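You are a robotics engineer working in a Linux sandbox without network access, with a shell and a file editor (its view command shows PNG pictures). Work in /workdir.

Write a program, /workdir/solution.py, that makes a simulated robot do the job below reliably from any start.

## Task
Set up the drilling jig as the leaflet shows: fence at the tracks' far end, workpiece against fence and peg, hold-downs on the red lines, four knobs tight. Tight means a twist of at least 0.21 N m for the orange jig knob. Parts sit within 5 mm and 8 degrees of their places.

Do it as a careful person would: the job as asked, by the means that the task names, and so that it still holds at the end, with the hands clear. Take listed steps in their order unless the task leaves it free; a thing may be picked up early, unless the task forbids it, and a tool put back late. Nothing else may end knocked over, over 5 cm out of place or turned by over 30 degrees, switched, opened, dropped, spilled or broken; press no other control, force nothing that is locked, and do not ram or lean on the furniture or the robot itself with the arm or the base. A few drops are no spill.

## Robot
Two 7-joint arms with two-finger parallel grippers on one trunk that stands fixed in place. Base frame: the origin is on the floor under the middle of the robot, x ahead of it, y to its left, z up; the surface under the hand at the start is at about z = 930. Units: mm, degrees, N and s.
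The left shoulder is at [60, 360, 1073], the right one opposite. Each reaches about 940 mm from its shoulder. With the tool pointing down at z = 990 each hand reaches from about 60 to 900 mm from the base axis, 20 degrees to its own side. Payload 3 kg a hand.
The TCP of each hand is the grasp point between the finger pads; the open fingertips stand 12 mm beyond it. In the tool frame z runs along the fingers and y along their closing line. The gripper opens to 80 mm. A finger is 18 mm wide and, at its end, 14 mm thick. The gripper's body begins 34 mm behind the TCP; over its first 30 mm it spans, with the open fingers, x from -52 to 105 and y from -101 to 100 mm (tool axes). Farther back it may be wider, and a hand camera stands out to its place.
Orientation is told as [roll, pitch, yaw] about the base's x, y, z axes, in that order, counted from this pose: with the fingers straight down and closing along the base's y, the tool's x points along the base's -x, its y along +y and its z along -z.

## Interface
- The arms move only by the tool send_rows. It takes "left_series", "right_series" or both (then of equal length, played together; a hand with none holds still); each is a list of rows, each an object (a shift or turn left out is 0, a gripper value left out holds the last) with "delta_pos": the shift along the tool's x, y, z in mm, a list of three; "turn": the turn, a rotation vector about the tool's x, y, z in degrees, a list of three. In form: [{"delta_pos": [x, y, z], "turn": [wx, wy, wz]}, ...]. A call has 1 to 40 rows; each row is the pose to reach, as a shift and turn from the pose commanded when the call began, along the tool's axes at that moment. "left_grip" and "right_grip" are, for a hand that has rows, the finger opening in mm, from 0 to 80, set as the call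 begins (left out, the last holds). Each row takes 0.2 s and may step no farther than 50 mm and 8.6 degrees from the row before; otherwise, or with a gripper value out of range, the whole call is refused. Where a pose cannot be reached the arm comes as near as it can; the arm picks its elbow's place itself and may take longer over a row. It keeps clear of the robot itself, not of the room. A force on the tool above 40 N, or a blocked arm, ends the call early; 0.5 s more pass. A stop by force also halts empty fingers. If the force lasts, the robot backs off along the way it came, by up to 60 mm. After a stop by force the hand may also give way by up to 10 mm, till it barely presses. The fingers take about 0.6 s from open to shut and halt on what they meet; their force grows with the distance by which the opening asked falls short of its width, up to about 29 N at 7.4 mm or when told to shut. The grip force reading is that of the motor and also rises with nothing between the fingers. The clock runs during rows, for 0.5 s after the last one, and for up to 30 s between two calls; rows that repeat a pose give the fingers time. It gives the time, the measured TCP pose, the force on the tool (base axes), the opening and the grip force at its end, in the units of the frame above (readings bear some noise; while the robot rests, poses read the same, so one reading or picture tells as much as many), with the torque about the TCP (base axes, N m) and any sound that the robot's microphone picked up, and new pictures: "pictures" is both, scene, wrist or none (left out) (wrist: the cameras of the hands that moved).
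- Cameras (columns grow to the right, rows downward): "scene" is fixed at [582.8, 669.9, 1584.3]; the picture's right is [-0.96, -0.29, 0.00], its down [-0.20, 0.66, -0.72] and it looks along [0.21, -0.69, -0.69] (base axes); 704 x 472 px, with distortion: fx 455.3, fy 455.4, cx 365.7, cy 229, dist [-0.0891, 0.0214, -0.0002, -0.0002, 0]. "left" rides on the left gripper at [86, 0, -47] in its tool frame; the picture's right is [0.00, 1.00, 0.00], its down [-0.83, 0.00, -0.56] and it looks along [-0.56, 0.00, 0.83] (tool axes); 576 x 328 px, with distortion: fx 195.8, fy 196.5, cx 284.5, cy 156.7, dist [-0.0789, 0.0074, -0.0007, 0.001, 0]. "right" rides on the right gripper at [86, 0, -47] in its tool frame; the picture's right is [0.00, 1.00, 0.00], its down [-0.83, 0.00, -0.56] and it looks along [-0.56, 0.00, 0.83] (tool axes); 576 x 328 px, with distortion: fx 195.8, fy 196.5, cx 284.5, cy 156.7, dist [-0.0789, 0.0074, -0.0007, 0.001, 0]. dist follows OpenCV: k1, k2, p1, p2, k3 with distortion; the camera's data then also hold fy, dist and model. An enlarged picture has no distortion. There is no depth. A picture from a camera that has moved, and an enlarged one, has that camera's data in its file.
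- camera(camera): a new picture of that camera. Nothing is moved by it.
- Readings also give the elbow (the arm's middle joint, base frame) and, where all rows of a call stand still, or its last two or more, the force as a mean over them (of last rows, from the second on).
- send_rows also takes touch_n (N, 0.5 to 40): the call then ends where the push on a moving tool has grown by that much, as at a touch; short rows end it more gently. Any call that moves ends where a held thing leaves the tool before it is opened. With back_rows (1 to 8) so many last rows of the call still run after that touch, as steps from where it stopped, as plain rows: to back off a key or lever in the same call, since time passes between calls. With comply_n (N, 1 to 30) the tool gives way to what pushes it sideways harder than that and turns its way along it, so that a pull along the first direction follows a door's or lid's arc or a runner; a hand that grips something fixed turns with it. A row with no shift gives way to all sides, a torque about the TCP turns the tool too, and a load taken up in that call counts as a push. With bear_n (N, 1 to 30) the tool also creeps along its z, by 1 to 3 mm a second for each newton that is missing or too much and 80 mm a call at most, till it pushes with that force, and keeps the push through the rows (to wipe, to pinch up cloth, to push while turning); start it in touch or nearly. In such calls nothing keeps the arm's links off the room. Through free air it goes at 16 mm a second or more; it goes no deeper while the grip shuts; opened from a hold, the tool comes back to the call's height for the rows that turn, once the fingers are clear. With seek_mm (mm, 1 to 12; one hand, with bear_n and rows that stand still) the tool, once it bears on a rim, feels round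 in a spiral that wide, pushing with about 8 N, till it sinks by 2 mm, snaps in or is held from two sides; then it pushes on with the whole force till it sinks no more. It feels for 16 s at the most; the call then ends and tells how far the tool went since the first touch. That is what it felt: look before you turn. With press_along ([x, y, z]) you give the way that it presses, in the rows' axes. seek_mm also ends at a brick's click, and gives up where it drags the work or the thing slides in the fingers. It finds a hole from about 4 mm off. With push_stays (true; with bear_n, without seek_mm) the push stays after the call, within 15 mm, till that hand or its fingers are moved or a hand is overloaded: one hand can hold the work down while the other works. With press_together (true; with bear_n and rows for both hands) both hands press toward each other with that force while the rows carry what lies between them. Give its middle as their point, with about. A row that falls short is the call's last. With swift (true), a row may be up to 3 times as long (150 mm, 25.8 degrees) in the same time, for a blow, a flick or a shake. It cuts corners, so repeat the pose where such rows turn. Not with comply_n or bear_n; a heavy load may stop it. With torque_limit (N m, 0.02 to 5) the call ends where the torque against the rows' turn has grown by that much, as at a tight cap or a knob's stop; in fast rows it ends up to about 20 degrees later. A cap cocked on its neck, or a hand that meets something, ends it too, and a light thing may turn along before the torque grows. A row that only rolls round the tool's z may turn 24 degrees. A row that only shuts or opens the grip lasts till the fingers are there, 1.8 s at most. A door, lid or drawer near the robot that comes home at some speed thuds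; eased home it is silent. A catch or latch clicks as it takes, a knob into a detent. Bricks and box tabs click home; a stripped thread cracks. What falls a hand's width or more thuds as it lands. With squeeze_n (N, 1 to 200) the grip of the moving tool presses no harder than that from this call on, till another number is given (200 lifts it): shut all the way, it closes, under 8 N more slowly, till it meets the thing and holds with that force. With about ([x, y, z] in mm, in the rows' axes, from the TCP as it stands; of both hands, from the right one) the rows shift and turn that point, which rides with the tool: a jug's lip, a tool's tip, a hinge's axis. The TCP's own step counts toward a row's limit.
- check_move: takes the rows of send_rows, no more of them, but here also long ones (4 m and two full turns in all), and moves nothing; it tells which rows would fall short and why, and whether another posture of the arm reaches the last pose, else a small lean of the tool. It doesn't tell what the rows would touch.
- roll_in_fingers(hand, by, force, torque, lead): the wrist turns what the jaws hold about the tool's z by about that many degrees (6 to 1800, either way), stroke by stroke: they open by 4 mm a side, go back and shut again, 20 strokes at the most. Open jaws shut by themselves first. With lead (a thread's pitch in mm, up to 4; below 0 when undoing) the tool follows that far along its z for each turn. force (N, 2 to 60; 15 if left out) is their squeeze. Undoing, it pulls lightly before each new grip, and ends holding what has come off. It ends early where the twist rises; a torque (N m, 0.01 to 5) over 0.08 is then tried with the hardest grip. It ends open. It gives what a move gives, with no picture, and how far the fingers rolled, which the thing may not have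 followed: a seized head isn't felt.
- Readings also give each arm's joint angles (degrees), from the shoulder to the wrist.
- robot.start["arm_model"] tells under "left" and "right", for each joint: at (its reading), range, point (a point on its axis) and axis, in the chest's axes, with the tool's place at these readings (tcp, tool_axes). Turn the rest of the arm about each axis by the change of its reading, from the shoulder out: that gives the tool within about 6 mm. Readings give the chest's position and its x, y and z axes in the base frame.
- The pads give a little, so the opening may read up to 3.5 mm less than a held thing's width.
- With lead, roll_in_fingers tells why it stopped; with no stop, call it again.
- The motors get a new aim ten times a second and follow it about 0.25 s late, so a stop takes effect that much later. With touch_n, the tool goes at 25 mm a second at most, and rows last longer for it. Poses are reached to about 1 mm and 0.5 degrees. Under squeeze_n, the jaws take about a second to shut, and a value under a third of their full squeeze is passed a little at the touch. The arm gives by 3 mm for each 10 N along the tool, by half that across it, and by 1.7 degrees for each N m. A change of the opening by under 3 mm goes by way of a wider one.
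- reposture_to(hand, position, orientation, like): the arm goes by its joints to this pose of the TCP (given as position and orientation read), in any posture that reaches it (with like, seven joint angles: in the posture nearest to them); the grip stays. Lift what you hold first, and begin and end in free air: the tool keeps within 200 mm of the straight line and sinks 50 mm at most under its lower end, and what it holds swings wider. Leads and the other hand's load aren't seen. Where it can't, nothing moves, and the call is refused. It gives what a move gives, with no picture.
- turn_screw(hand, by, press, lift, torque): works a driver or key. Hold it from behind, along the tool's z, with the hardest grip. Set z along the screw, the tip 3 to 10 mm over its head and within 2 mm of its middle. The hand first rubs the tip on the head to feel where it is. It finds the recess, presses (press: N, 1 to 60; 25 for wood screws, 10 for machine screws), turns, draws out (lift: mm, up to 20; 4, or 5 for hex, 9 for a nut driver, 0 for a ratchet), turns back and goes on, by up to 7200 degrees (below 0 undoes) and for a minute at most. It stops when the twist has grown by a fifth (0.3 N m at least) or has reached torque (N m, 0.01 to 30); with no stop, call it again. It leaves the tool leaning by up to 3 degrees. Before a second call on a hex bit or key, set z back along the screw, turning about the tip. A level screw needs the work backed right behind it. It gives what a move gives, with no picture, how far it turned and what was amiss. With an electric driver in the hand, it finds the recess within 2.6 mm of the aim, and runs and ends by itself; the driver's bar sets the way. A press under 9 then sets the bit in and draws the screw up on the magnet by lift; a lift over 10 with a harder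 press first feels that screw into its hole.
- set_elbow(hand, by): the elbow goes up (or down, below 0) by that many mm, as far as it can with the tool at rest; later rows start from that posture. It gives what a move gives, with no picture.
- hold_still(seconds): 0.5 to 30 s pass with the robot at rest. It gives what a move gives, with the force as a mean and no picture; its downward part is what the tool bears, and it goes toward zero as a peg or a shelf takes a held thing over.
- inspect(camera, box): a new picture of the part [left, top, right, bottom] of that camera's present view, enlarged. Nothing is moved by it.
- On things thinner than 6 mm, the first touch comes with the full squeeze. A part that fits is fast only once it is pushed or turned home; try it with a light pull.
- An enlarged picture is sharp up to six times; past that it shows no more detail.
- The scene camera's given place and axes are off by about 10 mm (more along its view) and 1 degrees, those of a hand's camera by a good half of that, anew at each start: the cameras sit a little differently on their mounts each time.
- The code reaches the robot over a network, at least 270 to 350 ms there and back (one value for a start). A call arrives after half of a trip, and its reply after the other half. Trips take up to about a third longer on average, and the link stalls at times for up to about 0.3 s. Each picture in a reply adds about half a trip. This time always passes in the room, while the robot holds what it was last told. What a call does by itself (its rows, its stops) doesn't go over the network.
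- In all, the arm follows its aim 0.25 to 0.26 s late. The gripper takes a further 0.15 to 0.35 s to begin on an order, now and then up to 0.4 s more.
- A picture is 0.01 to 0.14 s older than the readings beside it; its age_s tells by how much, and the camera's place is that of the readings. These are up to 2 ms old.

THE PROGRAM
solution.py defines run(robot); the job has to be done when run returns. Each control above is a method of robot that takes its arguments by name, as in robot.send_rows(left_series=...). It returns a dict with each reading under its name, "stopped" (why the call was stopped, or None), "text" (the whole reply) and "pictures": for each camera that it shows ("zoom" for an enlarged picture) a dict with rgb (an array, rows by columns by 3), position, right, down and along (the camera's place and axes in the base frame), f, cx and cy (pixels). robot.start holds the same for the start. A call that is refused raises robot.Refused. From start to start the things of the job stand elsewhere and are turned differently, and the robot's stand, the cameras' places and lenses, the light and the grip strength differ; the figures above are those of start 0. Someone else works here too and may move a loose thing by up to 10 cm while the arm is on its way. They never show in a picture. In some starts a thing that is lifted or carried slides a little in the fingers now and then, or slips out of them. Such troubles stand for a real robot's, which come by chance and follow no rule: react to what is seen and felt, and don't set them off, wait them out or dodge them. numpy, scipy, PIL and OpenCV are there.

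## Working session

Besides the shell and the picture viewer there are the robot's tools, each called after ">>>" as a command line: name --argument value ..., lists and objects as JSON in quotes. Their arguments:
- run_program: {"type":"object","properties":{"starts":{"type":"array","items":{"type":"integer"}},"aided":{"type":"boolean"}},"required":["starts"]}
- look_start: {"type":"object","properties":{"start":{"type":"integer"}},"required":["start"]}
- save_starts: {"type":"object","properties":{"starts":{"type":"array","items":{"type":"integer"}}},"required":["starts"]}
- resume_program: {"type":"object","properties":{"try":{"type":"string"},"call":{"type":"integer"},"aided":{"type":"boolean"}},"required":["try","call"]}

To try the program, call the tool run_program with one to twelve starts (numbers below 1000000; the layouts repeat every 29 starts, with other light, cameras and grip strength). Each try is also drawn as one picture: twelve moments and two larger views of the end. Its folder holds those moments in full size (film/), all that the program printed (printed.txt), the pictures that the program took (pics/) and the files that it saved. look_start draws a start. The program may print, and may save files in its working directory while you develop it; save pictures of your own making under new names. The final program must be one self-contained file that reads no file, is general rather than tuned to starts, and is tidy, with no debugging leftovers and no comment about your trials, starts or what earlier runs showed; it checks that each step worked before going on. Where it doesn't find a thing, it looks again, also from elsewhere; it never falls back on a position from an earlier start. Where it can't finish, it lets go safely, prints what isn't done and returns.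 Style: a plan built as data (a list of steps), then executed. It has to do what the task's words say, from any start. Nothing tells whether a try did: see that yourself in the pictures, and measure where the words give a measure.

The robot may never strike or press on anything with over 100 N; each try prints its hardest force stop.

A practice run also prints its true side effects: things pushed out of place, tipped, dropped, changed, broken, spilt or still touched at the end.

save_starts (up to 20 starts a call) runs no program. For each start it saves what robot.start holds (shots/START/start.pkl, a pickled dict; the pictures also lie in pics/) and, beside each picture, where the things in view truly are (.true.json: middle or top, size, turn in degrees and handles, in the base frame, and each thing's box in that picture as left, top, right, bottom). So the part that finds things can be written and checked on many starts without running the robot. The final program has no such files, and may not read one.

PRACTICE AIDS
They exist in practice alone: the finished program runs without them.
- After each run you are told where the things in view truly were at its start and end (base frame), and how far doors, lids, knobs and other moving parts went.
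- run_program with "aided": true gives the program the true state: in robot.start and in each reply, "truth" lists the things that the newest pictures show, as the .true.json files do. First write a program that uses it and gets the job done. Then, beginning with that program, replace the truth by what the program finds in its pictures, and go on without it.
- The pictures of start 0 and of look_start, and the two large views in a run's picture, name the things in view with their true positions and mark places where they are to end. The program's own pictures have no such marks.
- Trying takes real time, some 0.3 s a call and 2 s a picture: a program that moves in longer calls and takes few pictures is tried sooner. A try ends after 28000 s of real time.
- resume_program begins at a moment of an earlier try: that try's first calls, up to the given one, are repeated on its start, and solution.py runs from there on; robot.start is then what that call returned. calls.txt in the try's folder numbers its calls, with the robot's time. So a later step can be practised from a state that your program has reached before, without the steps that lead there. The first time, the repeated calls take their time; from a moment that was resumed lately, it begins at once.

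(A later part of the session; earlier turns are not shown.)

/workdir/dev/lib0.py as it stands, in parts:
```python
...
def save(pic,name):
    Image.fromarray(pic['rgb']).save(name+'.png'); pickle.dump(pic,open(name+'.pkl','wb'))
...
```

>>> run_program --starts '[1,8,10,15,19,23,25,27]' --aided true

```text
start 1: the program ran to its end; ended at 104 s after 82 calls; force stops 0; side effects: none; picture: runs/012_start1/film.png
truly, at the start (base frame, mm): stop peg middle [900.0, 240.0, 964.0], turned 117.0 degrees; walnut jig fence middle [715.0, 147.0, 958.0], turned 0.0 degrees; cherry workpiece middle [655.0, -269.0, 952.0], turned 0.0 degrees; hold-down arm middle [666.0, -488.0, 937.0], turned 39.0 degrees; hold-down arm middle [791.0, -325.0, 949.0], turned -126.0 degrees; track bolt middle [530.0, 123.0, 955.0], turned -22.0 degrees; track bolt middle [592.0, 357.0, 955.0], turned 155.0 degrees; track bolt middle [681.0, 358.0, 937.0], turned 89.0 degrees; track bolt middle [522.0, 235.0, 955.0], turned -10.0 degrees; orange jig knob middle [507.0, -296.0, 941.0], turned -170.0 degrees; orange jig knob middle [540.0, -426.0, 941.0], turned 168.0 degrees; orange jig knob middle [622.0, -374.0, 953.0], turned -111.0 degrees; orange jig knob middle [690.0, -410.0, 953.0], turned -180.0 degrees; drill table middle [710.0, -60.0, 960.0], turned -90.0 degrees; jig parts board middle [740.0, -60.0, 946.0], turned -90.0 degrees
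truly, at the end (base frame, mm): stop peg middle [900.0, 240.0, 964.0], turned 117.0 degrees; walnut jig fence middle [715.0, 147.0, 958.0], turned 0.0 degrees; cherry workpiece middle [655.0, -269.0, 952.0], turned 0.0 degrees; hold-down arm middle [666.0, -488.0, 937.0], turned 39.0 degrees; hold-down arm middle [791.0, -325.0, 949.0], turned -126.0 degrees; track bolt middle [530.0, 123.0, 955.0], turned -22.0 degrees; track bolt middle [592.0, 357.0, 955.0], turned 155.0 degrees; track bolt middle [681.0, 358.0, 937.0], turned 89.0 degrees; track bolt middle [522.0, 235.0, 955.0], turned -10.0 degrees; orange jig knob middle [507.0, -296.0, 941.0], turned -170.0 degrees; orange jig knob middle [540.0, -426.0, 941.0], turned 168.0 degrees; orange jig knob middle [622.0, -374.0, 953.0], turned -111.0 degrees; orange jig knob middle [690.0, -410.0, 953.0], turned -180.0 degrees; spare bar lamp middle [527.0, 667.0, 941.0], turned -172.0 degrees; end chest top drawer middle [514.0, -680.0, 785.0], slid to 0.0 (shut 0.0, open 420.0)
truly, parts that move: end chest top drawer slides from 0 (shut) to 420 (open) mm: 0 at the start, 0 to 0 on the way, 0 at the end
[280.1, 274.2, 1299.7]
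left 14.8 [ 770.  230. 1130.] [-180.   25.    0.] [-13.0, 18.5, 27.4, 95.5, -19.1, 44.3, -157.7] [232.9, 358.2, 1349.7]
left 19.9 [ 580.  230. 1130.] [-180.   25.    0.] [-12.6, -17.1, 26.9, 135.0, 2.2, 35.8, -166.6] [47.1, 318.2, 1394.5]
left 25.6 [ 681.  358. 1030.] [-150.    0.    0.] [-18.4, 15.5, 20.3, 105.4, -6.0, 60.2, -145.9] [220.4, 383.6, 1355.1]
left 30.3 [ 681.  358. 1030.] [-50.   0.   0.] [-9.9, 15.3, 11.0, 105.0, -3.2, 60.2, -47.7] [222.7, 370.9, 1357.3]
left 33.8 [ 879.  240. 1030.] [-20.  20.   0.] [3.6, 46.3, 8.5, 61.4, -11.5, 53.1, -6.1] [342.6, 328.9, 1233.5]
left 38.5 [ 879.  240. 1030.] [-120.   20.    0.] [-4.5, 47.8, 22.0, 61.4, -23.3, 54.3, -101.7] [346.5, 351.4, 1227.2]
left 42.5 [ 530.  123. 1030.] [-150.    0.    0.] [-10.5, -1.1, 37.0, 125.9, 0.8, 55.1, -124.0] [129.0, 326.2, 1387.7]
left 47.1 [ 530.  123. 1030.] [-50.   0.   0.] [-12.0, -1.1, 38.7, 126.0, 0.7, 54.8, -23.7] [129.0, 326.2, 1387.7]
left 50.4 [ 400.  420. 1120.] [0. 0. 0.] [-32.3, -41.3, 18.4, 147.3, 12.9, 72.7, -22.1] [-53.6, 256.7, 1363.3]
right 52.6 [ 620. -100. 1090.] [0. 0. 0.] [11.1, 11.6, 15.1, 101.1, -3.3, 67.9, 27.2] [193.2, -312.3, 1369.5]
right 57.7 [ 690. -110. 1080.] [100.   5.  20.] [-4.9, 18.3, 25.8, 99.0, 11.4, 53.4, -87.3] [229.7, -338.9, 1348.0]
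right 62.3 [ 730. -100. 1100.] [185.  22.   0.] [-1.5, 21.1, 28.1, 94.6, -24.9, 48.3, -148.4] [242.4, -326.5, 1340.7]
right 65.9 [ 770. -350. 1130.] [180.  25.   0.] [-21.7, 15.7, 25.1, 98.9, -10.1, 42.2, -173.2] [219.6, -387.6, 1354.1]
right 72.3 [ 580. -350. 1130.] [180.  25.   0.] [-21.2, -19.5, 21.9, 137.9, 11.7, 35.7, -187.1] [38.0, -319.3, 1395.0]
right 79.2 [ 507. -296. 1030.] [150.   0.   0.] [-24.5, -16.3, 31.8, 140.3, 10.5, 54.0, -150.1] [58.0, -312.9, 1393.0]
right 83.9 [ 507. -296. 1030.] [50.  0.  0.] [-42.8, -20.6, 49.2, 139.5, 18.8, 56.1, -56.4] [57.4, -272.1, 1388.5]
right 87.4 [ 666. -488. 1030.] [20.  0.  0.] [-52.9, 19.8, 45.2, 105.6, -16.1, 61.0, -21.4] [201.1, -455.3, 1350.7]
right 92.1 [ 666. -488. 1030.] [120.   0.   0.] [-64.4, 25.6, 59.6, 104.9, -24.5, 63.8, -115.9] [199.1, -483.8, 1341.7]
right 95.2 [ 791. -325. 1030.] [150.   0.   0.] [-30.2, 48.7, 53.4, 69.5, -38.1, 79.4, -130.1] [327.8, -439.2, 1245.4]
right 99.9 [ 791. -325. 1030.] [50.  0.  0.] [-23.6, 43.0, 40.3, 70.6, -27.1, 75.7, -34.5] [319.4, -418.4, 1261.5]
right 103.6 [ 400. -420. 1120.] [0. 0. 0.] [-45.3, -45.0, 28.8, 146.5, 20.9, 75.6, -29.3] [-32.9, -208.3, 1349.2]
real 156.03059816360474 58

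start 8: the program ran to its end; ended at 112 s after 81 calls; force stops 0; side effects: none; picture: runs/012_start8/film.png
truly, at the start (base frame, mm): stop peg middle [793.0, 434.0, 952.0], turned 167.0 degrees; walnut jig fence middle [725.0, 271.0, 958.0], turned 1.0 degrees; cherry workpiece middle [655.0, -169.0, 952.0], turned 0.0 degrees; hold-down arm middle [765.0, -184.0, 955.0], turned 109.0 degrees; hold-down arm middle [850.0, -201.0, 958.0], turned -90.0 degrees; track bolt middle [715.0, 395.0, 967.0], turned 85.0 degrees; track bolt middle [792.0, 376.0, 967.0], turned -76.0 degrees; track bolt middle [861.0, 78.0, 967.0], turned -108.0 degrees; track bolt middle [672.0, 433.0, 955.0], turned 22.0 degrees; orange jig knob middle [509.0, -250.0, 941.0], turned 175.0 degrees; orange jig knob middle [623.0, -353.0, 941.0], turned 82.0 degrees; orange jig knob middle [667.0, -235.0, 953.0], turned -44.0 degrees; orange jig knob middle [736.0, -376.0, 941.0], turned 36.0 degrees; drill table middle [710.0, 40.0, 960.0], turned -90.0 degrees; jig parts board middle [740.0, 40.0, 946.0], turned -90.0 degrees
truly, at the end (base frame, mm): stop peg middle [793.0, 434.0, 952.0], turned 167.0 degrees; walnut jig fence middle [725.0, 271.0, 958.0], turned 1.0 degrees; cherry workpiece middle [655.0, -169.0, 952.0], turned 0.0 degrees; hold-down arm middle [765.0, -184.0, 955.0], turned 109.0 degrees; hold-down arm middle [855.0, -287.0, 949.0], turned -91.0 degrees; track bolt middle [715.0, 395.0, 967.0], turned 85.0 degrees; track bolt middle [792.0, 376.0, 967.0], turned -76.0 degrees; track bolt middle [861.0, 78.0, 967.0], turned -108.0 degrees; track bolt middle [672.0, 433.0, 955.0], turned 22.0 degrees; orange jig knob middle [509.0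, -250.0, 941.0], turned 175.0 degrees; orange jig knob middle [623.0, -353.0, 941.0], turned 82.0 degrees; orange jig knob middle [667.0, -235.0, 953.0], turned -44.0 degrees; orange jig knob middle [736.0, -376.0, 941.0], turned 36.0 degrees; end chest top drawer middle [514.0, -580.0, 785.0], slid to 0.0 (shut 0.0, open 420.0); spare bar lamp middle [527.0, 767.0, 941.0], turned -172.0 degrees; long cardboard box middle [740.0, -680.0, 1030.0], turned -178.0 degrees
truly, parts that move: end chest top drawer slides from 0 (shut) to 420 (open) mm: 0 at the start, 0 to 0 on the way, 0 at the end
.0, -27.0, 50.3, -145.8] [250.2, 322.8, 1333.8]
left 17.3 [ 770.  330. 1130.] [-180.   25.    0.] [-22.3, 16.4, 27.6, 98.5, -12.4, 42.5, -170.0] [220.2, 386.3, 1356.7]
left 23.4 [ 580.  330. 1130.] [-180.   25.    0.] [-22.0, -19.6, 24.5, 137.3, 11.6, 35.9, -184.8] [40.9, 313.8, 1395.2]
left 28.8 [ 793.  434. 1030.] [-150.    0.    0.] [-20.3, 39.2, 21.8, 69.8, -14.2, 73.3, -149.0] [314.3, 421.9, 1268.8]
left 33.7 [ 793.  434. 1030.] [-50.   0.   0.] [-10.4, 37.5, 6.7, 70.2, -4.5, 72.7, -53.6] [312.5, 398.9, 1273.1]
left 36.7 [ 715.  395. 1037.] [-20.   0.   0.] [-6.4, 20.5, 3.8, 96.1, -1.4, 63.7, -22.2] [246.9, 375.1, 1339.7]
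left 41.3 [ 715.  395. 1037.] [-120.    0.    0.] [-15.9, 21.0, 14.8, 95.9, -5.9, 63.8, -119.5] [243.7, 392.5, 1341.3]
left 44.2 [ 792.  376. 1037.] [-150.    0.    0.] [-13.7, 37.8, 18.2, 70.5, -11.4, 73.6, -145.7] [315.0, 394.5, 1276.9]
left 48.8 [ 792.  376. 1037.] [-50.   0.   0.] [-4.0, 36.3, 3.7, 70.9, -2.2, 73.0, -50.3] [314.9, 371.9, 1280.4]
left 53.5 [ 400.  420. 1120.] [0. 0. 0.] [-10.0, -38.4, 0.2, 147.1, 0.0, 71.6, -9.9] [-71.5, 337.2, 1370.9]
right 56.0 [ 620.    0. 1090.] [0. 0. 0.] [19.4, 20.7, 16.1, 88.5, -6.0, 71.6, 36.5] [227.9, -275.5, 1342.6]
right 61.4 [ 690.  -10. 1080.] [100.   5.  20.] [-0.6, 26.7, 32.4, 89.7, 1.5, 53.4, -73.5] [267.0, -318.9, 1325.5]
right 66.4 [ 730.    0. 1100.] [185.  22.   0.] [5.6, 31.8, 33.0, 80.0, -34.2, 57.1, -138.2] [280.2, -290.6, 1305.1]
right 71.2 [ 770. -250. 1130.] [180.  25.   0.] [-19.3, 18.9, 32.7, 96.2, -20.2, 44.2, -158.7] [234.1, -374.2, 1350.2]
right 77.6 [ 580. -250. 1130.] [180.  25.   0.] [-19.4, -18.9, 30.9, 136.2, 8.0, 35.4, -173.2] [38.6, -308.9, 1395.8]
right 85.2 [ 765. -184. 1030.] [150.   0.   0.] [-8.7, 39.4, 33.2, 73.0, -21.0, 73.6, -125.7] [318.1, -354.7, 1277.1]
right 90.1 [ 765. -184. 1030.] [50.  0.  0.] [1.9, 36.0, 17.1, 74.0, -10.7, 71.5, -30.7] [309.5, -325.9, 1281.1]
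right 94.0 [ 509. -250. 1030.] [20.  0.  0.] [-5.3, -12.3, 18.6, 138.2, 4.7, 53.6, -9.9] [72.6, -336.1, 1399.7]
right 98.9 [ 509. -250. 1030.] [120.   0.   0.] [7.4, -11.7, 6.1, 138.1, 1.6, 53.6, -107.6] [74.9, -349.0, 1399.4]
right 102.8 [ 829. -201. 1030.] [150.  20.   0.] [7.6, 35.9, 6.2, 78.7, -10.5, 46.5, -132.0] [304.7, -318.1, 1277.9]
right 107.6 [ 829. -201. 1030.] [50. 20.  0.] [18.1, 35.5, -7.8, 79.8, 0.7, 45.3, -38.0] [300.6, -292.0, 1282.0]
right 111.9 [ 400. -420. 1120.] [0. 0. 0.] [6.7, -40.5, -14.1, 147.4, -9.4, 72.5, -1.0] [-80.4, -395.2, 1363.5]
real 167.86397051811218 57

start 10: the program ran to its end; ended at 108 s after 84 calls; force stops 0; side effects: none; picture: runs/012_start10/film.png
truly, at the start (base frame, mm): stop peg middle [877.0, 309.0, 964.0], turned -27.0 degrees; walnut jig fence middle [715.0, 247.0, 958.0], turned 0.0 degrees; cherry workpiece middle [655.0, -169.0, 952.0], turned 0.0 degrees; hold-down arm middle [821.0, -343.0, 950.0], turned -144.0 degrees; hold-down arm middle [780.0, -260.0, 949.0], turned 21.0 degrees; track bolt middle [513.0, 52.0, 937.0], turned -6.0 degrees; track bolt middle [778.0, 382.0, 967.0], turned 22.0 degrees; track bolt middle [562.0, 377.0, 967.0], turned 124.0 degrees; track bolt middle [613.0, 460.0, 955.0], turned -53.0 degrees; orange jig knob middle [615.0, -245.0, 953.0], turned -180.0 degrees; orange jig knob middle [546.0, -271.0, 945.0], turned 79.0 degrees; orange jig knob middle [668.0, -234.0, 953.0], turned 9.0 degrees; orange jig knob middle [664.0, -395.0, 941.0], turned -91.0 degrees; drill table middle [710.0, 40.0, 960.0], turned -90.0 degrees; jig parts board middle [740.0, 40.0, 946.0], turned -90.0 degrees; long cardboard box middle [740.0, -680.0, 1030.0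], turned -178.0 degrees
truly, at the end (base frame, mm): stop peg middle [877.0, 309.0, 964.0], turned -27.0 degrees; walnut jig fence middle [715.0, 247.0, 958.0], turned 0.0 degrees; cherry workpiece middle [655.0, -169.0, 952.0], turned 0.0 degrees; hold-down arm middle [821.0, -343.0, 950.0], turned -144.0 degrees; hold-down arm middle [780.0, -260.0, 949.0], turned 21.0 degrees; track bolt middle [513.0, 52.0, 937.0], turned -6.0 degrees; track bolt middle [778.0, 382.0, 967.0], turned 22.0 degrees; track bolt middle [562.0, 377.0, 967.0], turned 124.0 degrees; track bolt middle [613.0, 460.0, 955.0], turned -53.0 degrees; orange jig knob middle [615.0, -245.0, 953.0], turned -180.0 degrees; orange jig knob middle [546.0, -271.0, 945.0], turned 79.0 degrees; orange jig knob middle [668.0, -234.0, 953.0], turned 9.0 degrees; orange jig knob middle [664.0, -395.0, 941.0], turned -91.0 degrees; spare bar lamp middle [527.0, 767.0, 941.0], turned -172.0 degrees; long cardboard box middle [740.0, -680.0, 1030.0], turned -178.0 degrees
, -23.6, 48.8, -147.8] [245.0, 313.1, 1337.6]
left 15.3 [ 770.  330. 1130.] [-180.   25.    0.] [-16.1, 15.5, 20.5, 98.7, -9.4, 42.2, -171.8] [218.9, 377.7, 1357.0]
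left 20.7 [ 580.  330. 1130.] [-180.   25.    0.] [-15.4, -19.1, 18.3, 137.9, 7.8, 35.5, -182.0] [38.4, 328.4, 1396.7]
left 26.6 [ 513.   52. 1030.] [-150.    0.    0.] [-6.0, 3.0, 40.7, 121.9, -2.3, 55.7, -114.1] [144.4, 314.0, 1384.9]
left 31.4 [ 513.   52. 1030.] [-50.   0.   0.] [-3.9, 3.1, 38.5, 121.8, -2.3, 55.9, -14.2] [144.5, 311.2, 1384.4]
left 36.0 [ 856.  309. 1030.] [-20.  20.   0.] [-9.4, 39.2, 18.3, 75.2, -16.8, 48.0, -8.0] [321.4, 376.1, 1267.2]
left 40.8 [ 856.  309. 1030.] [-120.   20.    0.] [-19.5, 43.0, 33.8, 74.1, -30.7, 50.7, -101.4] [328.0, 405.2, 1259.6]
left 44.5 [ 778.  382. 1037.] [-150.    0.    0.] [-30.9, 39.6, 41.9, 76.0, -26.2, 73.9, -138.7] [300.7, 442.0, 1275.1]
left 49.0 [ 778.  382. 1037.] [-50.   0.   0.] [-21.0, 35.6, 26.8, 76.1, -16.1, 71.8, -43.4] [301.0, 415.3, 1285.9]
left 52.7 [ 400.  420. 1120.] [0. 0. 0.] [-31.6, -41.1, 18.0, 147.5, 12.6, 72.3, -21.5] [-51.5, 259.0, 1366.3]
right 55.6 [ 620.    0. 1090.] [0. 0. 0.] [21.2, 20.8, 13.8, 88.2, -5.2, 71.7, 35.8] [225.1, -273.3, 1341.9]
right 60.7 [ 690.  -10. 1080.] [100.   5.  20.] [1.3, 26.3, 30.1, 89.6, 3.0, 53.4, -74.4] [261.8, -315.8, 1323.9]
right 65.6 [ 730.    0. 1100.] [185.  22.   0.] [6.7, 31.2, 31.1, 80.4, -32.6, 56.4, -139.2] [274.4, -292.6, 1308.3]
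right 69.5 [ 770. -250. 1130.] [180.  25.   0.] [-17.3, 18.3, 30.3, 96.1, -19.1, 44.5, -159.4] [229.7, -369.4, 1349.3]
right 76.1 [ 580. -250. 1130.] [180.  25.   0.] [-17.2, -18.4, 28.8, 135.7, 6.1, 36.0, -172.0] [46.0, -316.0, 1396.5]
right 82.9 [ 800. -343. 1030.] [150.  20.   0.] [-20.4, 29.0, 25.7, 93.5, -19.0, 41.1, -137.5] [277.3, -401.7, 1315.2]
right 87.7 [ 800. -343. 1030.] [50. 20.  0.] [-7.6, 26.8, 10.4, 94.1, -7.9, 39.5, -44.0] [276.3, -373.4, 1319.1]
right 91.2 [ 546. -271. 1030.] [20.  0.  0.] [-3.0, -6.4, 13.2, 132.2, 1.6, 54.0, -10.7] [107.0, -343.7, 1395.4]
right 96.0 [ 546. -271. 1030.] [120.   0.   0.] [5.0, -6.3, 5.2, 132.4, 0.9, 53.8, -110.3] [105.0, -351.8, 1396.5]
right 99.3 [ 780. -260. 1030.] [150.   0.   0.] [3.6, 35.1, 6.1, 73.9, -4.0, 71.0, -140.1] [307.8, -334.9, 1286.1]
right 104.2 [ 780. -260. 1030.] [50.  0.  0.] [12.5, 35.0, -6.6, 74.1, 4.1, 71.0, -44.3] [308.6, -315.8, 1284.6]
right 108.0 [ 400. -420. 1120.] [0. 0. 0.] [4.2, -39.5, -12.0, 146.9, -7.9, 72.0, -2.9] [-75.9, -387.5, 1368.1]
real 157.2575433254242 60

start 15: the program ran to its end; ended at 103 s after 85 calls; force stops 0; side effects: none; picture: runs/012_start15/film.png
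truly, at the start (base frame, mm): stop peg middle [725.0, 445.0, 938.0], turned 10.0 degrees; walnut jig fence middle [715.0, 247.0, 958.0], turned 0.0 degrees; cherry workpiece middle [655.0, -169.0, 952.0], turned 0.0 degrees; hold-down arm middle [867.0, -213.0, 949.0], turned -134.0 degrees; hold-down arm middle [780.0, -362.0, 942.0], turned -174.0 degrees; track bolt middle [576.0, 375.0, 967.0], turned -4.0 degrees; track bolt middle [530.0, 46.0, 955.0], turned 161.0 degrees; track bolt middle [533.0, 294.0, 955.0], turned 94.0 degrees; track bolt middle [663.0, 325.0, 967.0], turned -156.0 degrees; orange jig knob middle [538.0, -210.0, 941.0], turned -104.0 degrees; orange jig knob middle [529.0, -326.0, 941.0], turned 11.0 degrees; orange jig knob middle [715.0, -258.0, 953.0], turned 88.0 degrees; orange jig knob middle [685.0, -368.0, 941.0], turned 77.0 degrees; drill table middle [710.0, 40.0, 960.0], turned -90.0 degrees; jig parts board middle [740.0, 40.0, 946.0], turned -90.0 degrees
truly, at the end (base frame, mm): stop peg middle [725.0, 445.0, 938.0], turned 10.0 degrees; walnut jig fence middle [715.0, 247.0, 958.0], turned 0.0 degrees; cherry workpiece middle [655.0, -169.0, 952.0], turned 0.0 degrees; hold-down arm middle [867.0, -213.0, 949.0], turned -134.0 degrees; hold-down arm middle [780.0, -362.0, 942.0], turned -174.0 degrees; track bolt middle [576.0, 375.0, 967.0], turned -4.0 degrees; track bolt middle [530.0, 46.0, 955.0], turned 161.0 degrees; track bolt middle [533.0, 294.0, 955.0], turned 94.0 degrees; track bolt middle [663.0, 325.0, 967.0], turned -156.0 degrees; orange jig knob middle [538.0, -210.0, 941.0], turned -104.0 degrees; orange jig knob middle [529.0, -326.0, 941.0], turned 11.0 degrees; orange jig knob middle [715.0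, -258.0, 953.0], turned 88.0 degrees; orange jig knob middle [685.0, -368.0, 941.0], turned 77.0 degrees; end chest top drawer middle [514.0, -580.0, 785.0], slid to 0.0 (shut 0.0, open 420.0); spare bar lamp middle [527.0, 767.0, 941.0], turned -172.0 degrees; long cardboard box middle [740.0, -680.0, 1030.0], turned -178.0 degrees
truly, parts that move: end chest top drawer slides from 0 (shut) to 420 (open) mm: 0 at the start, 0 to 0 on the way, 0 at the end
 50.1, -145.9] [248.8, 325.1, 1337.6]
left 15.5 [ 770.  330. 1130.] [-180.   25.    0.] [-21.9, 16.1, 27.1, 98.5, -12.4, 42.4, -170.1] [221.1, 385.0, 1355.7]
left 20.6 [ 580.  330. 1130.] [-180.   25.    0.] [-21.0, -20.1, 23.8, 138.1, 11.3, 35.4, -184.5] [38.7, 315.1, 1394.5]
left 26.8 [ 725.  445. 1030.] [-150.    0.    0.] [-25.9, 24.6, 22.3, 92.9, -10.2, 64.5, -151.0] [254.4, 422.3, 1328.1]
left 31.5 [ 725.  445. 1030.] [-50.   0.   0.] [-15.0, 23.7, 9.2, 92.3, -3.9, 64.3, -54.8] [257.9, 401.8, 1330.1]
left 34.4 [ 576.  375. 1037.] [-20.   0.   0.] [-11.4, -2.6, 9.7, 127.1, 0.7, 55.5, -22.1] [128.5, 363.2, 1393.4]
left 38.6 [ 576.  375. 1037.] [-120.    0.    0.] [-6.3, -3.3, 4.7, 127.7, 0.2, 55.5, -121.9] [122.9, 360.0, 1392.0]
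left 42.1 [ 530.   46. 1030.] [-150.    0.    0.] [12.5, 5.8, 21.9, 117.6, -2.5, 57.2, -114.4] [157.1, 305.8, 1381.0]
left 46.9 [ 530.   46. 1030.] [-50.   0.   0.] [14.9, 5.4, 19.4, 118.3, -2.4, 56.6, -14.3] [157.3, 307.2, 1379.7]
left 50.6 [ 400.  420. 1120.] [0. 0. 0.] [-10.6, -38.8, 0.0, 147.3, 0.4, 71.4, -10.7] [-69.8, 337.0, 1369.4]
right 53.2 [ 620.    0. 1090.] [0. 0. 0.] [17.5, 21.8, 18.6, 87.1, -7.3, 72.4, 37.1] [233.3, -277.6, 1338.8]
right 58.2 [ 690.  -10. 1080.] [100.   5.  20.] [-2.8, 27.4, 35.3, 89.7, -0.4, 53.1, -72.7] [266.4, -321.1, 1323.1]
right 63.0 [ 730.    0. 1100.] [185.  22.   0.] [3.9, 32.5, 35.5, 79.8, -35.8, 57.7, -137.6] [281.8, -297.3, 1302.1]
right 66.6 [ 770. -250. 1130.] [180.  25.   0.] [-22.3, 18.8, 35.8, 97.3, -21.4, 44.0, -158.2] [233.4, -378.5, 1351.3]
right 72.7 [ 580. -250. 1130.] [180.  25.   0.] [-24.8, -19.8, 35.5, 135.9, 11.2, 36.0, -176.2] [39.3, -297.2, 1391.9]
right 79.3 [ 780. -362. 1030.] [150.   0.   0.] [-21.2, 37.3, 29.8, 75.6, -18.4, 71.9, -140.7] [304.8, -413.4, 1279.0]
right 84.1 [ 780. -362. 1030.] [50.  0.  0.] [-12.1, 34.3, 16.5, 76.8, -9.9, 70.5, -44.8] [304.2, -387.9, 1290.8]
right 87.2 [ 846. -213. 1030.] [20. 20.  0.] [3.8, 39.4, 10.8, 73.3, -14.3, 48.9, -1.3] [323.5, -328.0, 1266.9]
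right 91.9 [ 846. -213. 1030.] [120.  20.   0.] [-6.4, 41.2, 25.1, 73.6, -25.9, 50.0, -96.2] [327.5, -352.2, 1262.1]
right 95.0 [ 655. -169. 1030.] [150.   0.   0.] [-18.0, 19.1, 39.5, 104.6, -13.9, 60.9, -123.2] [232.1, -360.6, 1353.4]
right 99.7 [ 655. -169. 1030.] [50.  0.  0.] [-6.6, 17.2, 26.9, 104.2, -9.0, 60.7, -26.3] [227.6, -344.5, 1350.8]
right 103.2 [ 400. -420. 1120.] [0. 0. 0.] [-23.6, -39.8, 11.2, 147.4, 7.7, 71.9, -17.0] [-61.9, -287.5, 1366.8]
real 155.45547580718994 61

start 19: the program ran to its end; ended at 102 s after 81 calls; force stops 0; side effects: none; picture: runs/012_start19/film.png
truly, at the start (base frame, mm): stop peg middle [769.0, 381.0, 964.0], turned 59.0 degrees; walnut jig fence middle [715.0, 247.0, 958.0], turned 0.0 degrees; cherry workpiece middle [655.0, -169.0, 952.0], turned 0.0 degrees; hold-down arm middle [760.0, -305.0, 948.0], turned 87.0 degrees; hold-down arm middle [837.0, -231.0, 949.0], turned -113.0 degrees; track bolt middle [797.0, 434.0, 955.0], turned 107.0 degrees; track bolt middle [544.0, 280.0, 955.0], turned -104.0 degrees; track bolt middle [740.0, 342.0, 967.0], turned -104.0 degrees; track bolt middle [894.0, 261.0, 967.0], turned -150.0 degrees; orange jig knob middle [523.0, -186.0, 941.0], turned -22.0 degrees; orange jig knob middle [534.0, -309.0, 941.0], turned -145.0 degrees; orange jig knob middle [700.0, -236.0, 953.0], turned 41.0 degrees; orange jig knob middle [616.0, -347.0, 943.0], turned 5.0 degrees; drill table middle [710.0, 40.0, 960.0], turned -90.0 degrees; jig parts board middle [740.0, 40.0, 946.0], turned -90.0 degrees
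truly, at the end (base frame, mm): stop peg middle [769.0, 381.0, 964.0], turned 59.0 degrees; walnut jig fence middle [715.0, 247.0, 958.0], turned 0.0 degrees; cherry workpiece middle [655.0, -169.0, 952.0], turned 0.0 degrees; hold-down arm middle [760.0, -305.0, 948.0], turned 87.0 degrees; hold-down arm middle [837.0, -231.0, 949.0], turned -113.0 degrees; track bolt middle [797.0, 434.0, 955.0], turned 107.0 degrees; track bolt middle [544.0, 280.0, 955.0], turned -104.0 degrees; track bolt middle [740.0, 342.0, 967.0], turned -104.0 degrees; track bolt middle [894.0, 261.0, 967.0], turned -150.0 degrees; orange jig knob middle [523.0, -186.0, 941.0], turned -22.0 degrees; orange jig knob middle [534.0, -309.0, 941.0], turned -145.0 degrees; orange jig knob middle [700.0, -236.0, 953.0], turned 41.0 degrees; orange jig knob middle [616.0, -347.0, 943.0], turned 5.0 degrees; spare bar lamp middle [528.0, 767.0, 941.0], turned -172.0 degrees; long cardboard box middle [740.0, -680.0, 1030.0], turned -178.0 degrees
6.8, 49.9, -146.1] [249.7, 321.7, 1333.5]
left 14.8 [ 770.  330. 1130.] [-180.   25.    0.] [-21.7, 15.7, 27.0, 99.5, -11.8, 42.0, -170.5] [214.8, 385.2, 1357.2]
left 19.9 [ 580.  330. 1130.] [-180.   25.    0.] [-21.1, -19.8, 23.5, 137.8, 11.5, 35.8, -185.3] [39.8, 313.8, 1394.9]
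left 24.7 [ 769.  381. 1034.] [-150.    0.    0.] [-19.6, 33.9, 24.3, 78.1, -13.8, 71.3, -144.5] [295.9, 407.6, 1292.6]
left 29.1 [ 769.  381. 1034.] [-50.   0.   0.] [-8.8, 31.1, 9.5, 80.7, -5.5, 68.6, -48.9] [291.5, 381.5, 1300.0]
left 32.0 [ 776.  434. 1030.] [-20.  20.   0.] [-10.9, 22.8, 5.2, 99.8, 0.5, 37.6, -27.0] [252.9, 390.1, 1330.3]
left 36.6 [ 776.  434. 1030.] [-120.   20.    0.] [-23.1, 24.1, 19.0, 99.6, -8.5, 37.7, -121.4] [253.4, 413.4, 1331.4]
left 40.0 [ 544.  280. 1030.] [-150.    0.    0.] [-18.1, -8.1, 26.8, 132.9, 4.4, 54.3, -143.9] [98.4, 333.0, 1395.3]
left 44.7 [ 544.  280. 1030.] [-50.   0.   0.] [-30.4, -8.9, 39.0, 132.8, 6.9, 54.5, -45.9] [102.5, 324.7, 1394.8]
left 47.9 [ 400.  420. 1120.] [0. 0. 0.] [-39.8, -42.8, 24.2, 146.7, 17.0, 74.1, -26.2] [-40.1, 232.0, 1353.1]
right 51.2 [ 620.    0. 1090.] [0. 0. 0.] [20.7, 20.4, 14.3, 89.2, -5.2, 71.1, 35.9] [224.2, -277.2, 1338.9]
right 56.2 [ 690.  -10. 1080.] [100.   5.  20.] [0.6, 26.2, 30.7, 89.6, 3.1, 53.7, -74.6] [265.6, -316.2, 1325.0]
right 61.5 [ 730.    0. 1100.] [185.  22.   0.] [6.7, 31.6, 31.4, 79.9, -32.9, 57.0, -138.9] [280.1, -293.1, 1305.6]
right 65.2 [ 770. -250. 1130.] [180.  25.   0.] [-17.9, 17.8, 30.8, 97.0, -19.0, 44.0, -159.3] [226.8, -368.3, 1352.3]
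right 71.3 [ 580. -250. 1130.] [180.  25.   0.] [-17.2, -18.7, 29.1, 136.1, 6.1, 35.9, -171.6] [39.7, -312.3, 1395.6]
right 77.2 [ 760. -305. 1030.] [150.   0.   0.] [-16.4, 32.7, 27.5, 82.3, -15.3, 68.5, -137.0] [294.5, -388.2, 1295.8]
right 81.9 [ 760. -305. 1030.] [50.  0.  0.] [-5.2, 30.1, 12.5, 83.0, -6.7, 67.6, -41.7] [289.2, -361.7, 1304.7]
right 85.7 [ 816. -231. 1030.] [20. 20.  0.] [4.6, 32.1, 7.1, 85.1, -10.4, 43.7, -3.7] [297.1, -331.5, 1300.9]
right 90.3 [ 816. -231. 1030.] [120.  20.   0.] [-8.4, 33.9, 23.8, 84.9, -23.3, 45.4, -96.7] [302.2, -362.3, 1295.0]
right 93.3 [ 655. -169. 1030.] [150.   0.   0.] [-13.9, 18.4, 34.9, 104.4, -11.7, 60.9, -124.6] [232.3, -350.7, 1353.6]
right 97.9 [ 655. -169. 1030.] [50.  0.  0.] [-3.6, 16.6, 23.5, 104.4, -7.3, 60.5, -27.3] [224.5, -335.6, 1353.4]
right 101.4 [ 400. -420. 1120.] [0. 0. 0.] [-20.4, -38.9, 8.4, 147.0, 6.0, 71.8, -15.6] [-62.5, -300.9, 1367.3]
real 153.7449758052826 57

start 23: the program ran to its end; ended at 101 s after 82 calls; force stops 0; side effects: none; picture: runs/012_start23/film.png
truly, at the start (base frame, mm): stop peg middle [772.0, 400.0, 938.0], turned 9.0 degrees; walnut jig fence middle [715.0, 197.0, 958.0], turned 0.0 degrees; cherry workpiece middle [655.0, -219.0, 952.0], turned 0.0 degrees; hold-down arm middle [678.0, -430.0, 937.0], turned -47.0 degrees; hold-down arm middle [823.0, -307.0, 949.0], turned 55.0 degrees; track bolt middle [733.0, 379.0, 955.0], turned -147.0 degrees; track bolt middle [522.0, 97.0, 937.0], turned 9.0 degrees; track bolt middle [883.0, 262.0, 967.0], turned 47.0 degrees; track bolt middle [515.0, 250.0, 937.0], turned 179.0 degrees; orange jig knob middle [578.0, -283.0, 953.0], turned 178.0 degrees; orange jig knob middle [637.0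, -324.0, 953.0], turned -115.0 degrees; orange jig knob middle [718.0, -299.0, 953.0], turned 128.0 degrees; orange jig knob middle [714.0, -367.0, 953.0], turned 59.0 degrees; drill table middle [710.0, -10.0, 960.0], turned -90.0 degrees; jig parts board middle [740.0, -10.0, 946.0], turned -90.0 degrees
truly, at the end (base frame, mm): stop peg middle [772.0, 400.0, 938.0], turned 9.0 degrees; walnut jig fence middle [715.0, 197.0, 958.0], turned 0.0 degrees; cherry workpiece middle [655.0, -219.0, 952.0], turned 0.0 degrees; hold-down arm middle [678.0, -430.0, 937.0], turned -47.0 degrees; hold-down arm middle [823.0, -307.0, 949.0], turned 55.0 degrees; track bolt middle [733.0, 379.0, 955.0], turned -147.0 degrees; track bolt middle [522.0, 97.0, 937.0], turned 9.0 degrees; track bolt middle [883.0, 262.0, 967.0], turned 47.0 degrees; track bolt middle [515.0, 250.0, 937.0], turned 179.0 degrees; orange jig knob middle [578.0, -283.0, 953.0], turned 178.0 degrees; orange jig knob middle [637.0, -324.0, 953.0], turned -115.0 degrees; orange jig knob middle [718.0, -299.0, 953.0], turned 128.0 degrees; orange jig knob middle [714.0, -367.0, 953.0], turned 59.0 degrees; spare bar lamp middle [527.0, 717.0, 941.0], turned -172.0 degrees
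27.1, 53.3, -143.1] [263.0, 295.6, 1319.5]
left 14.9 [ 770.  280. 1130.] [-180.   25.    0.] [-14.1, 16.5, 23.2, 97.6, -13.1, 42.8, -165.8] [227.7, 368.8, 1355.3]
left 19.9 [ 580.  280. 1130.] [-180.   25.    0.] [-13.1, -18.7, 21.6, 137.2, 5.7, 35.3, -175.2] [37.3, 325.0, 1396.1]
left 25.4 [ 772.  400. 1030.] [-150.    0.    0.] [-15.1, 32.8, 15.8, 79.0, -8.9, 69.3, -148.6] [295.4, 400.2, 1296.1]
left 30.1 [ 772.  400. 1030.] [-50.   0.   0.] [-4.6, 32.1, 1.9, 78.8, -1.0, 69.1, -52.7] [296.2, 376.6, 1298.8]
left 34.1 [ 522.   97. 1030.] [-20.   0.   0.] [15.5, -0.3, 14.1, 125.1, -0.1, 55.3, 9.8] [132.0, 319.3, 1388.3]
left 38.8 [ 522.   97. 1030.] [-120.    0.    0.] [17.6, 0.0, 12.0, 125.0, 0.1, 55.1, -90.5] [131.3, 318.5, 1390.1]
left 41.6 [ 515.  250. 1030.] [-150.    0.    0.] [12.7, -10.6, 0.8, 137.0, 0.2, 53.7, -136.7] [85.6, 354.3, 1398.4]
left 46.3 [ 515.  250. 1030.] [-50.   0.   0.] [3.2, -11.0, 10.2, 137.2, 2.3, 53.7, -38.2] [79.9, 346.0, 1399.0]
left 49.4 [ 400.  420. 1120.] [0. 0. 0.] [-12.3, -39.0, 1.8, 147.6, 1.3, 71.3, -11.2] [-71.6, 329.4, 1372.0]
right 52.0 [ 620.  -50. 1090.] [0. 0. 0.] [15.9, 15.8, 14.8, 95.3, -4.4, 69.6, 31.7] [210.4, -297.9, 1354.1]
right 56.9 [ 690.  -60. 1080.] [100.   5.  20.] [-2.6, 21.8, 28.6, 95.2, 7.8, 52.9, -81.0] [245.4, -327.4, 1337.2]
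right 61.5 [ 730.  -50. 1100.] [185.  22.   0.] [2.0, 25.9, 30.1, 88.2, -29.1, 52.0, -143.0] [264.4, -312.1, 1326.1]
right 65.0 [ 770. -300. 1130.] [180.  25.   0.] [-20.2, 16.5, 28.2, 98.2, -14.6, 42.8, -166.2] [219.6, -377.7, 1355.6]
right 70.5 [ 580. -300. 1130.] [180.  25.   0.] [-19.3, -19.7, 25.4, 137.4, 9.5, 35.7, -179.9] [36.8, -314.6, 1393.6]
right 76.5 [ 678. -430. 1030.] [150.   0.   0.] [-28.2, 16.0, 23.8, 105.0, -7.6, 60.6, -151.4] [216.3, -405.6, 1355.6]
right 81.2 [ 678. -430. 1030.] [50.  0.  0.] [-19.1, 15.4, 13.8, 105.0, -4.0, 60.2, -53.7] [218.1, -396.1, 1356.1]
right 84.2 [ 802. -307. 1030.] [20. 20.  0.] [-5.2, 27.6, 11.2, 92.8, -9.7, 40.4, -9.8] [281.0, -365.6, 1315.9]
right 88.9 [ 802. -307. 1030.] [120.  20.   0.] [-19.1, 30.0, 27.7, 92.6, -21.9, 41.6, -103.0] [281.1, -395.2, 1312.0]
right 92.0 [ 655. -219. 1030.] [150.   0.   0.] [-21.9, 16.2, 38.3, 107.5, -11.7, 60.3, -129.0] [219.6, -368.1, 1360.3]
right 96.6 [ 655. -219. 1030.] [50.  0.  0.] [-11.9, 14.6, 27.2, 107.5, -7.7, 59.9, -31.6] [213.5, -354.8, 1362.4]
right 100.6 [ 400. -420. 1120.] [0. 0. 0.] [-27.4, -39.6, 14.5, 146.8, 9.8, 72.3, -19.2] [-56.9, -279.3, 1366.9]
real 155.39916896820068 58

start 25: the program ran to its end; ended at 105 s after 83 calls; force stops 0; side effects: none; picture: runs/012_start25/film.png
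truly, at the start (base frame, mm): stop peg middle [864.0, 379.0, 964.0], turned -9.0 degrees; walnut jig fence middle [715.0, 247.0, 958.0], turned 0.0 degrees; cherry workpiece middle [655.0, -169.0, 952.0], turned 0.0 degrees; hold-down arm middle [590.0, -404.0, 937.0], turned 12.0 degrees; hold-down arm middle [737.0, -318.0, 943.0], turned -72.0 degrees; track bolt middle [836.0, 333.0, 967.0], turned 16.0 degrees; track bolt middle [758.0, 362.0, 967.0], turned -94.0 degrees; track bolt middle [856.0, 11.0, 967.0], turned -180.0 degrees; track bolt middle [741.0, 309.0, 967.0], turned 154.0 degrees; orange jig knob middle [512.0, -269.0, 941.0], turned -68.0 degrees; orange jig knob middle [629.0, -322.0, 953.0], turned -123.0 degrees; orange jig knob middle [690.0, -245.0, 953.0], turned 180.0 degrees; orange jig knob middle [684.0, -410.0, 941.0], turned 100.0 degrees; drill table middle [710.0, 40.0, 960.0], turned -90.0 degrees; jig parts board middle [740.0, 40.0, 946.0], turned -90.0 degrees
truly, at the end (base frame, mm): stop peg middle [864.0, 379.0, 964.0], turned -9.0 degrees; walnut jig fence middle [715.0, 247.0, 958.0], turned 0.0 degrees; cherry workpiece middle [655.0, -169.0, 952.0], turned 0.0 degrees; hold-down arm middle [590.0, -404.0, 937.0], turned 12.0 degrees; hold-down arm middle [737.0, -318.0, 943.0], turned -72.0 degrees; track bolt middle [836.0, 333.0, 967.0], turned 16.0 degrees; track bolt middle [758.0, 362.0, 967.0], turned -94.0 degrees; track bolt middle [856.0, 11.0, 967.0], turned -180.0 degrees; track bolt middle [741.0, 309.0, 967.0], turned 154.0 degrees; orange jig knob middle [512.0, -269.0, 941.0], turned -68.0 degrees; orange jig knob middle [629.0, -322.0, 953.0], turned -123.0 degrees; orange jig knob middle [690.0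, -245.0, 953.0], turned 180.0 degrees; orange jig knob middle [684.0, -410.0, 941.0], turned 100.0 degrees; spare bar lamp middle [528.0, 767.0, 941.0], turned -172.0 degrees; long cardboard box middle [740.0, -680.0, 1030.0], turned -178.0 degrees
, 49.7, -146.9] [249.4, 315.7, 1337.5]
left 16.4 [ 770.  330. 1130.] [-180.   25.    0.] [-18.8, 15.6, 23.6, 98.8, -10.7, 42.2, -171.0] [217.6, 380.7, 1355.8]
left 22.1 [ 580.  330. 1130.] [-180.   25.    0.] [-18.1, -19.4, 20.8, 137.8, 9.4, 35.5, -183.2] [38.3, 321.1, 1395.3]
left 27.1 [ 843.  379. 1030.] [-150.   20.    0.] [-14.4, 35.6, 16.8, 80.9, -12.6, 44.9, -144.8] [303.8, 401.4, 1283.2]
left 31.9 [ 843.  379. 1030.] [-50.  20.   0.] [-2.7, 34.5, 1.6, 81.0, -0.4, 44.5, -51.4] [309.9, 367.1, 1286.6]
left 34.8 [ 815.  333. 1033.] [-20.  20.   0.] [4.4, 29.1, -2.8, 89.3, 1.1, 41.7, -18.6] [284.1, 345.6, 1311.8]
left 39.3 [ 815.  333. 1033.] [-120.   20.    0.] [-8.7, 29.7, 13.1, 89.1, -10.2, 42.2, -112.2] [289.5, 375.6, 1307.7]
left 42.3 [ 758.  362. 1037.] [-150.    0.    0.] [-14.3, 29.8, 18.1, 83.1, -9.7, 68.7, -145.0] [282.7, 389.7, 1307.1]
left 46.8 [ 758.  362. 1037.] [-50.   0.   0.] [-3.8, 28.4, 4.6, 83.8, -2.1, 67.8, -48.9] [283.2, 369.1, 1311.0]
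left 50.5 [ 400.  420. 1120.] [0. 0. 0.] [-10.7, -38.8, 0.3, 147.8, 0.1, 71.0, -10.6] [-71.1, 335.2, 1369.8]
right 52.8 [ 620.    0. 1090.] [0. 0. 0.] [20.7, 21.2, 14.6, 87.5, -5.6, 72.1, 36.2] [231.3, -273.4, 1336.9]
right 58.0 [ 690.  -10. 1080.] [100.   5.  20.] [0.4, 26.5, 31.1, 89.5, 2.6, 53.6, -74.4] [264.8, -317.1, 1325.4]
right 62.7 [ 730.    0. 1100.] [185.  22.   0.] [6.3, 31.6, 31.8, 80.1, -33.2, 56.8, -139.0] [282.6, -293.2, 1305.0]
right 66.6 [ 770. -250. 1130.] [180.  25.   0.] [-18.4, 18.1, 31.4, 96.8, -19.1, 44.0, -159.5] [229.1, -370.7, 1352.6]
right 73.2 [ 580. -250. 1130.] [180.  25.   0.] [-17.9, -18.6, 29.8, 135.6, 6.7, 36.1, -172.1] [41.5, -312.3, 1396.2]
right 80.3 [ 512. -269. 1030.] [150.   0.   0.] [-22.4, -14.1, 32.9, 138.1, 9.6, 54.2, -146.1] [65.4, -315.4, 1396.2]
right 85.1 [ 512. -269. 1030.] [50.  0.  0.] [-39.7, -18.4, 49.4, 138.0, 17.2, 55.4, -51.9] [63.4, -282.1, 1390.9]
right 88.0 [ 590. -404. 1030.] [20.  0.  0.] [-52.3, 0.1, 47.5, 124.6, 0.0, 55.3, -24.7] [140.6, -364.4, 1389.7]
right 92.8 [ 590. -404. 1030.] [120.   0.   0.] [-43.5, -0.3, 38.8, 125.1, 0.4, 55.2, -124.9] [140.3, -365.0, 1389.7]
right 96.0 [ 737. -318. 1030.] [150.   0.   0.] [-28.0, 30.0, 39.1, 89.8, -20.0, 67.4, -134.7] [271.7, -412.5, 1316.4]
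right 100.9 [ 737. -318. 1030.] [50.  0.  0.] [-17.0, 27.0, 25.0, 89.8, -12.0, 65.8, -39.4] [269.0, -389.4, 1318.9]
right 104.5 [ 400. -420. 1120.] [0. 0. 0.] [-28.2, -40.5, 15.5, 147.0, 10.4, 72.7, -19.3] [-59.0, -273.3, 1366.2]
real 161.26486206054688 59

start 27: the program ran to its end; ended at 109 s after 82 calls; force stops 0; side effects: none; picture: runs/012_start27/film.png
truly, at the start (base frame, mm): stop peg middle [829.0, 386.0, 952.0], turned -65.0 degrees; walnut jig fence middle [765.0, 197.0, 958.0], turned 0.0 degrees; cherry workpiece middle [705.0, -219.0, 952.0], turned 0.0 degrees; hold-down arm middle [584.0, -377.0, 942.0], turned 93.0 degrees; hold-down arm middle [864.0, -341.0, 949.0], turned -21.0 degrees; track bolt middle [616.0, 297.0, 967.0], turned 41.0 degrees; track bolt middle [582.0, 119.0, 955.0], turned -144.0 degrees; track bolt middle [639.0, 407.0, 938.0], turned 0.0 degrees; track bolt middle [912.0, 45.0, 967.0], turned 39.0 degrees; orange jig knob middle [665.0, -295.0, 953.0], turned -180.0 degrees; orange jig knob middle [666.0, -416.0, 945.0], turned -11.0 degrees; orange jig knob middle [769.0, -292.0, 953.0], turned -81.0 degrees; orange jig knob middle [846.0, -408.0, 941.0], turned 90.0 degrees; drill table middle [760.0, -10.0, 960.0], turned -90.0 degrees
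truly, at the end (base frame, mm): stop peg middle [829.0, 386.0, 952.0], turned -65.0 degrees; walnut jig fence middle [765.0, 197.0, 958.0], turned 0.0 degrees; cherry workpiece middle [705.0, -219.0, 952.0], turned 0.0 degrees; hold-down arm middle [584.0, -377.0, 942.0], turned 93.0 degrees; hold-down arm middle [864.0, -341.0, 949.0], turned -21.0 degrees; track bolt middle [616.0, 297.0, 967.0], turned 41.0 degrees; track bolt middle [582.0, 119.0, 955.0], turned -144.0 degrees; track bolt middle [639.0, 407.0, 938.0], turned 0.0 degrees; track bolt middle [912.0, 45.0, 967.0], turned 39.0 degrees; orange jig knob middle [665.0, -295.0, 953.0], turned -180.0 degrees; orange jig knob middle [666.0, -416.0, 945.0], turned -11.0 degrees; orange jig knob middle [769.0, -292.0, 953.0], turned -81.0 degrees; orange jig knob middle [846.0, -408.0, 941.0], turned 90.0 degrees; spare bar lamp middle [577.0, 717.0, 941.0], turned -172.0 degrees; end chest top drawer middle [564.0, -630.0, 785.0], slid to 0.0 (shut 0.0, open 420.0)
truly, parts that move: end chest top drawer slides from 0 (shut) to 420 (open) mm: 0 at the start, 0 to 0 on the way, 0 at the end
[305.7, 289.8, 1276.5]
left 16.5 [ 820.  280. 1130.] [-180.   25.    0.] [-16.1, 27.3, 28.4, 83.3, -20.6, 48.6, -162.6] [271.9, 381.4, 1321.8]
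left 22.1 [ 630.  280. 1130.] [-180.   25.    0.] [-23.5, -10.4, 30.6, 128.0, 3.3, 36.2, -174.1] [90.2, 328.3, 1397.1]
left 28.0 [ 639.  407. 1030.] [-150.    0.    0.] [-27.9, 8.7, 24.0, 114.6, -4.1, 57.7, -151.9] [184.1, 388.5, 1374.8]
left 32.7 [ 639.  407. 1030.] [-50.   0.   0.] [-21.7, 8.2, 17.8, 114.7, -2.9, 57.4, -52.5] [183.9, 379.8, 1373.8]
left 35.9 [ 808.  386. 1030.] [-20.  20.   0.] [-15.8, 28.9, 16.2, 91.5, -10.5, 41.1, -16.1] [279.2, 401.2, 1308.8]
left 40.6 [ 808.  386. 1030.] [-120.   20.    0.] [-29.2, 32.4, 32.7, 90.9, -23.2, 42.4, -109.1] [280.3, 434.4, 1299.2]
left 43.8 [ 616.  297. 1037.] [-150.    0.    0.] [-37.4, 5.0, 44.9, 118.9, -4.4, 57.6, -140.3] [162.7, 364.3, 1381.0]
left 48.4 [ 616.  297. 1037.] [-50.   0.   0.] [-31.6, 5.0, 39.0, 118.9, -4.0, 57.4, -40.5] [166.6, 362.7, 1383.0]
left 51.7 [ 400.  420. 1120.] [0. 0. 0.] [-42.7, -43.2, 26.7, 146.8, 18.8, 74.1, -27.8] [-34.9, 222.4, 1353.3]
right 55.1 [ 670.  -50. 1090.] [0. 0. 0.] [14.4, 24.8, 15.9, 82.4, -6.9, 73.7, 30.8] [254.2, -287.5, 1324.4]
right 61.1 [ 740.  -60. 1080.] [100.   5.  20.] [-5.2, 33.1, 34.0, 80.8, -1.5, 58.3, -77.1] [292.0, -337.7, 1300.4]
right 65.8 [ 780.  -50. 1100.] [185.  22.   0.] [1.0, 36.7, 34.5, 73.4, -35.2, 58.4, -144.3] [303.7, -309.3, 1286.3]
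right 70.3 [ 820. -300. 1130.] [180.  25.   0.] [-23.2, 28.2, 35.2, 84.0, -23.9, 48.9, -163.0] [272.8, -398.6, 1317.2]
right 77.1 [ 630. -300. 1130.] [180.  25.   0.] [-33.0, -11.9, 38.5, 128.7, 7.7, 36.0, -178.6] [84.2, -316.0, 1397.3]
right 83.8 [ 584. -377. 1030.] [150.   0.   0.] [-41.9, -1.9, 39.7, 126.8, 1.6, 54.7, -153.1] [135.5, -354.7, 1390.8]
right 88.7 [ 584. -377. 1030.] [50.  0.  0.] [-47.9, -1.8, 45.6, 126.8, 1.6, 54.5, -53.2] [137.3, -358.4, 1392.4]
right 91.7 [ 666. -416. 1030.] [20.  0.  0.] [-44.8, 17.0, 43.0, 107.7, -13.1, 60.7, -16.6] [203.4, -423.3, 1356.5]
right 96.6 [ 666. -416. 1030.] [120.   0.   0.] [-56.3, 20.7, 56.1, 107.7, -19.5, 61.8, -112.6] [202.7, -450.0, 1352.5]
right 99.9 [ 843. -341. 1030.] [150.  20.   0.] [-32.9, 45.5, 49.0, 78.6, -42.4, 52.5, -128.0] [315.1, -451.8, 1256.2]
right 104.8 [ 843. -341. 1030.] [50. 20.  0.] [-23.4, 39.5, 33.6, 79.9, -28.2, 47.8, -34.1] [311.4, -418.9, 1273.4]
right 109.0 [ 400. -420. 1120.] [0. 0. 0.] [-42.0, -43.2, 25.8, 146.1, 18.2, 74.7, -27.5] [-38.2, -223.0, 1353.3]
real 162.77302289009094 58
```

```bash
cd /workdir; tail -qn1 runs/01[2-9]*/printed.txt
```

```text
real 156.03059816360474 58
real 157.2575433254242 60
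real 155.45547580718994 61
real 153.7449758052826 57
real 155.39916896820068 58
real 161.26486206054688 59
real 162.77302289009094 58
real 167.86397051811218 57
```

```bash
cd /workdir
python3 - <<'E'
import pickle,numpy as np
from PIL import Image
ims=[]
for s in (8,10,27):
    L=pickle.load(open(f'runs/012_start{s}/log.pkl','rb'))['log']
    ims+=[e['rgb'] for e in L if e['tag'] in('S1','S2','C3') and e['hand']=='left']
L=pickle.load(open(f'runs/012_start10/log.pkl','rb'))['log']
ims+=[e['rgb'] for e in L if e['tag'] in('S1','S2','C2') and e['hand']=='right']
print([(e['tag'],e['rgb'].shape,round(e['f']),e['cx'],e['cy']) for e in L[:4]], L[0]['keys'])
M=Image.new('RGB',(576*3,328*4))
for k,i in enumerate(ims): M.paste(Image.fromarray(i),(k%3*576,k//3*328))
M.save('pics/a.png')
E
```

```text
[('C1', (326, 576, 3), 155, 286.6, 154.5), ('C1z', (326, 576, 3), 662, 172.4, -58.7), ('C1z', (326, 576, 3), 539, 104.1, 167.8), ('C2', (326, 576, 3), 155, 286.6, 154.5)] {'position': array([ 533. ,   78.9, 1137.9]), 'right': array([6.e-04, 1.e+00, 2.e-04]), 'down': array([ 8.267e-01, -6.000e-04,  5.626e-01]), 'along': array([ 5.626e-01, -2.000e-04, -8.267e-01]), 'f': 154.6, 'cx': 286.6, 'cy': 154.5, 'age_s': 0.023}
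```

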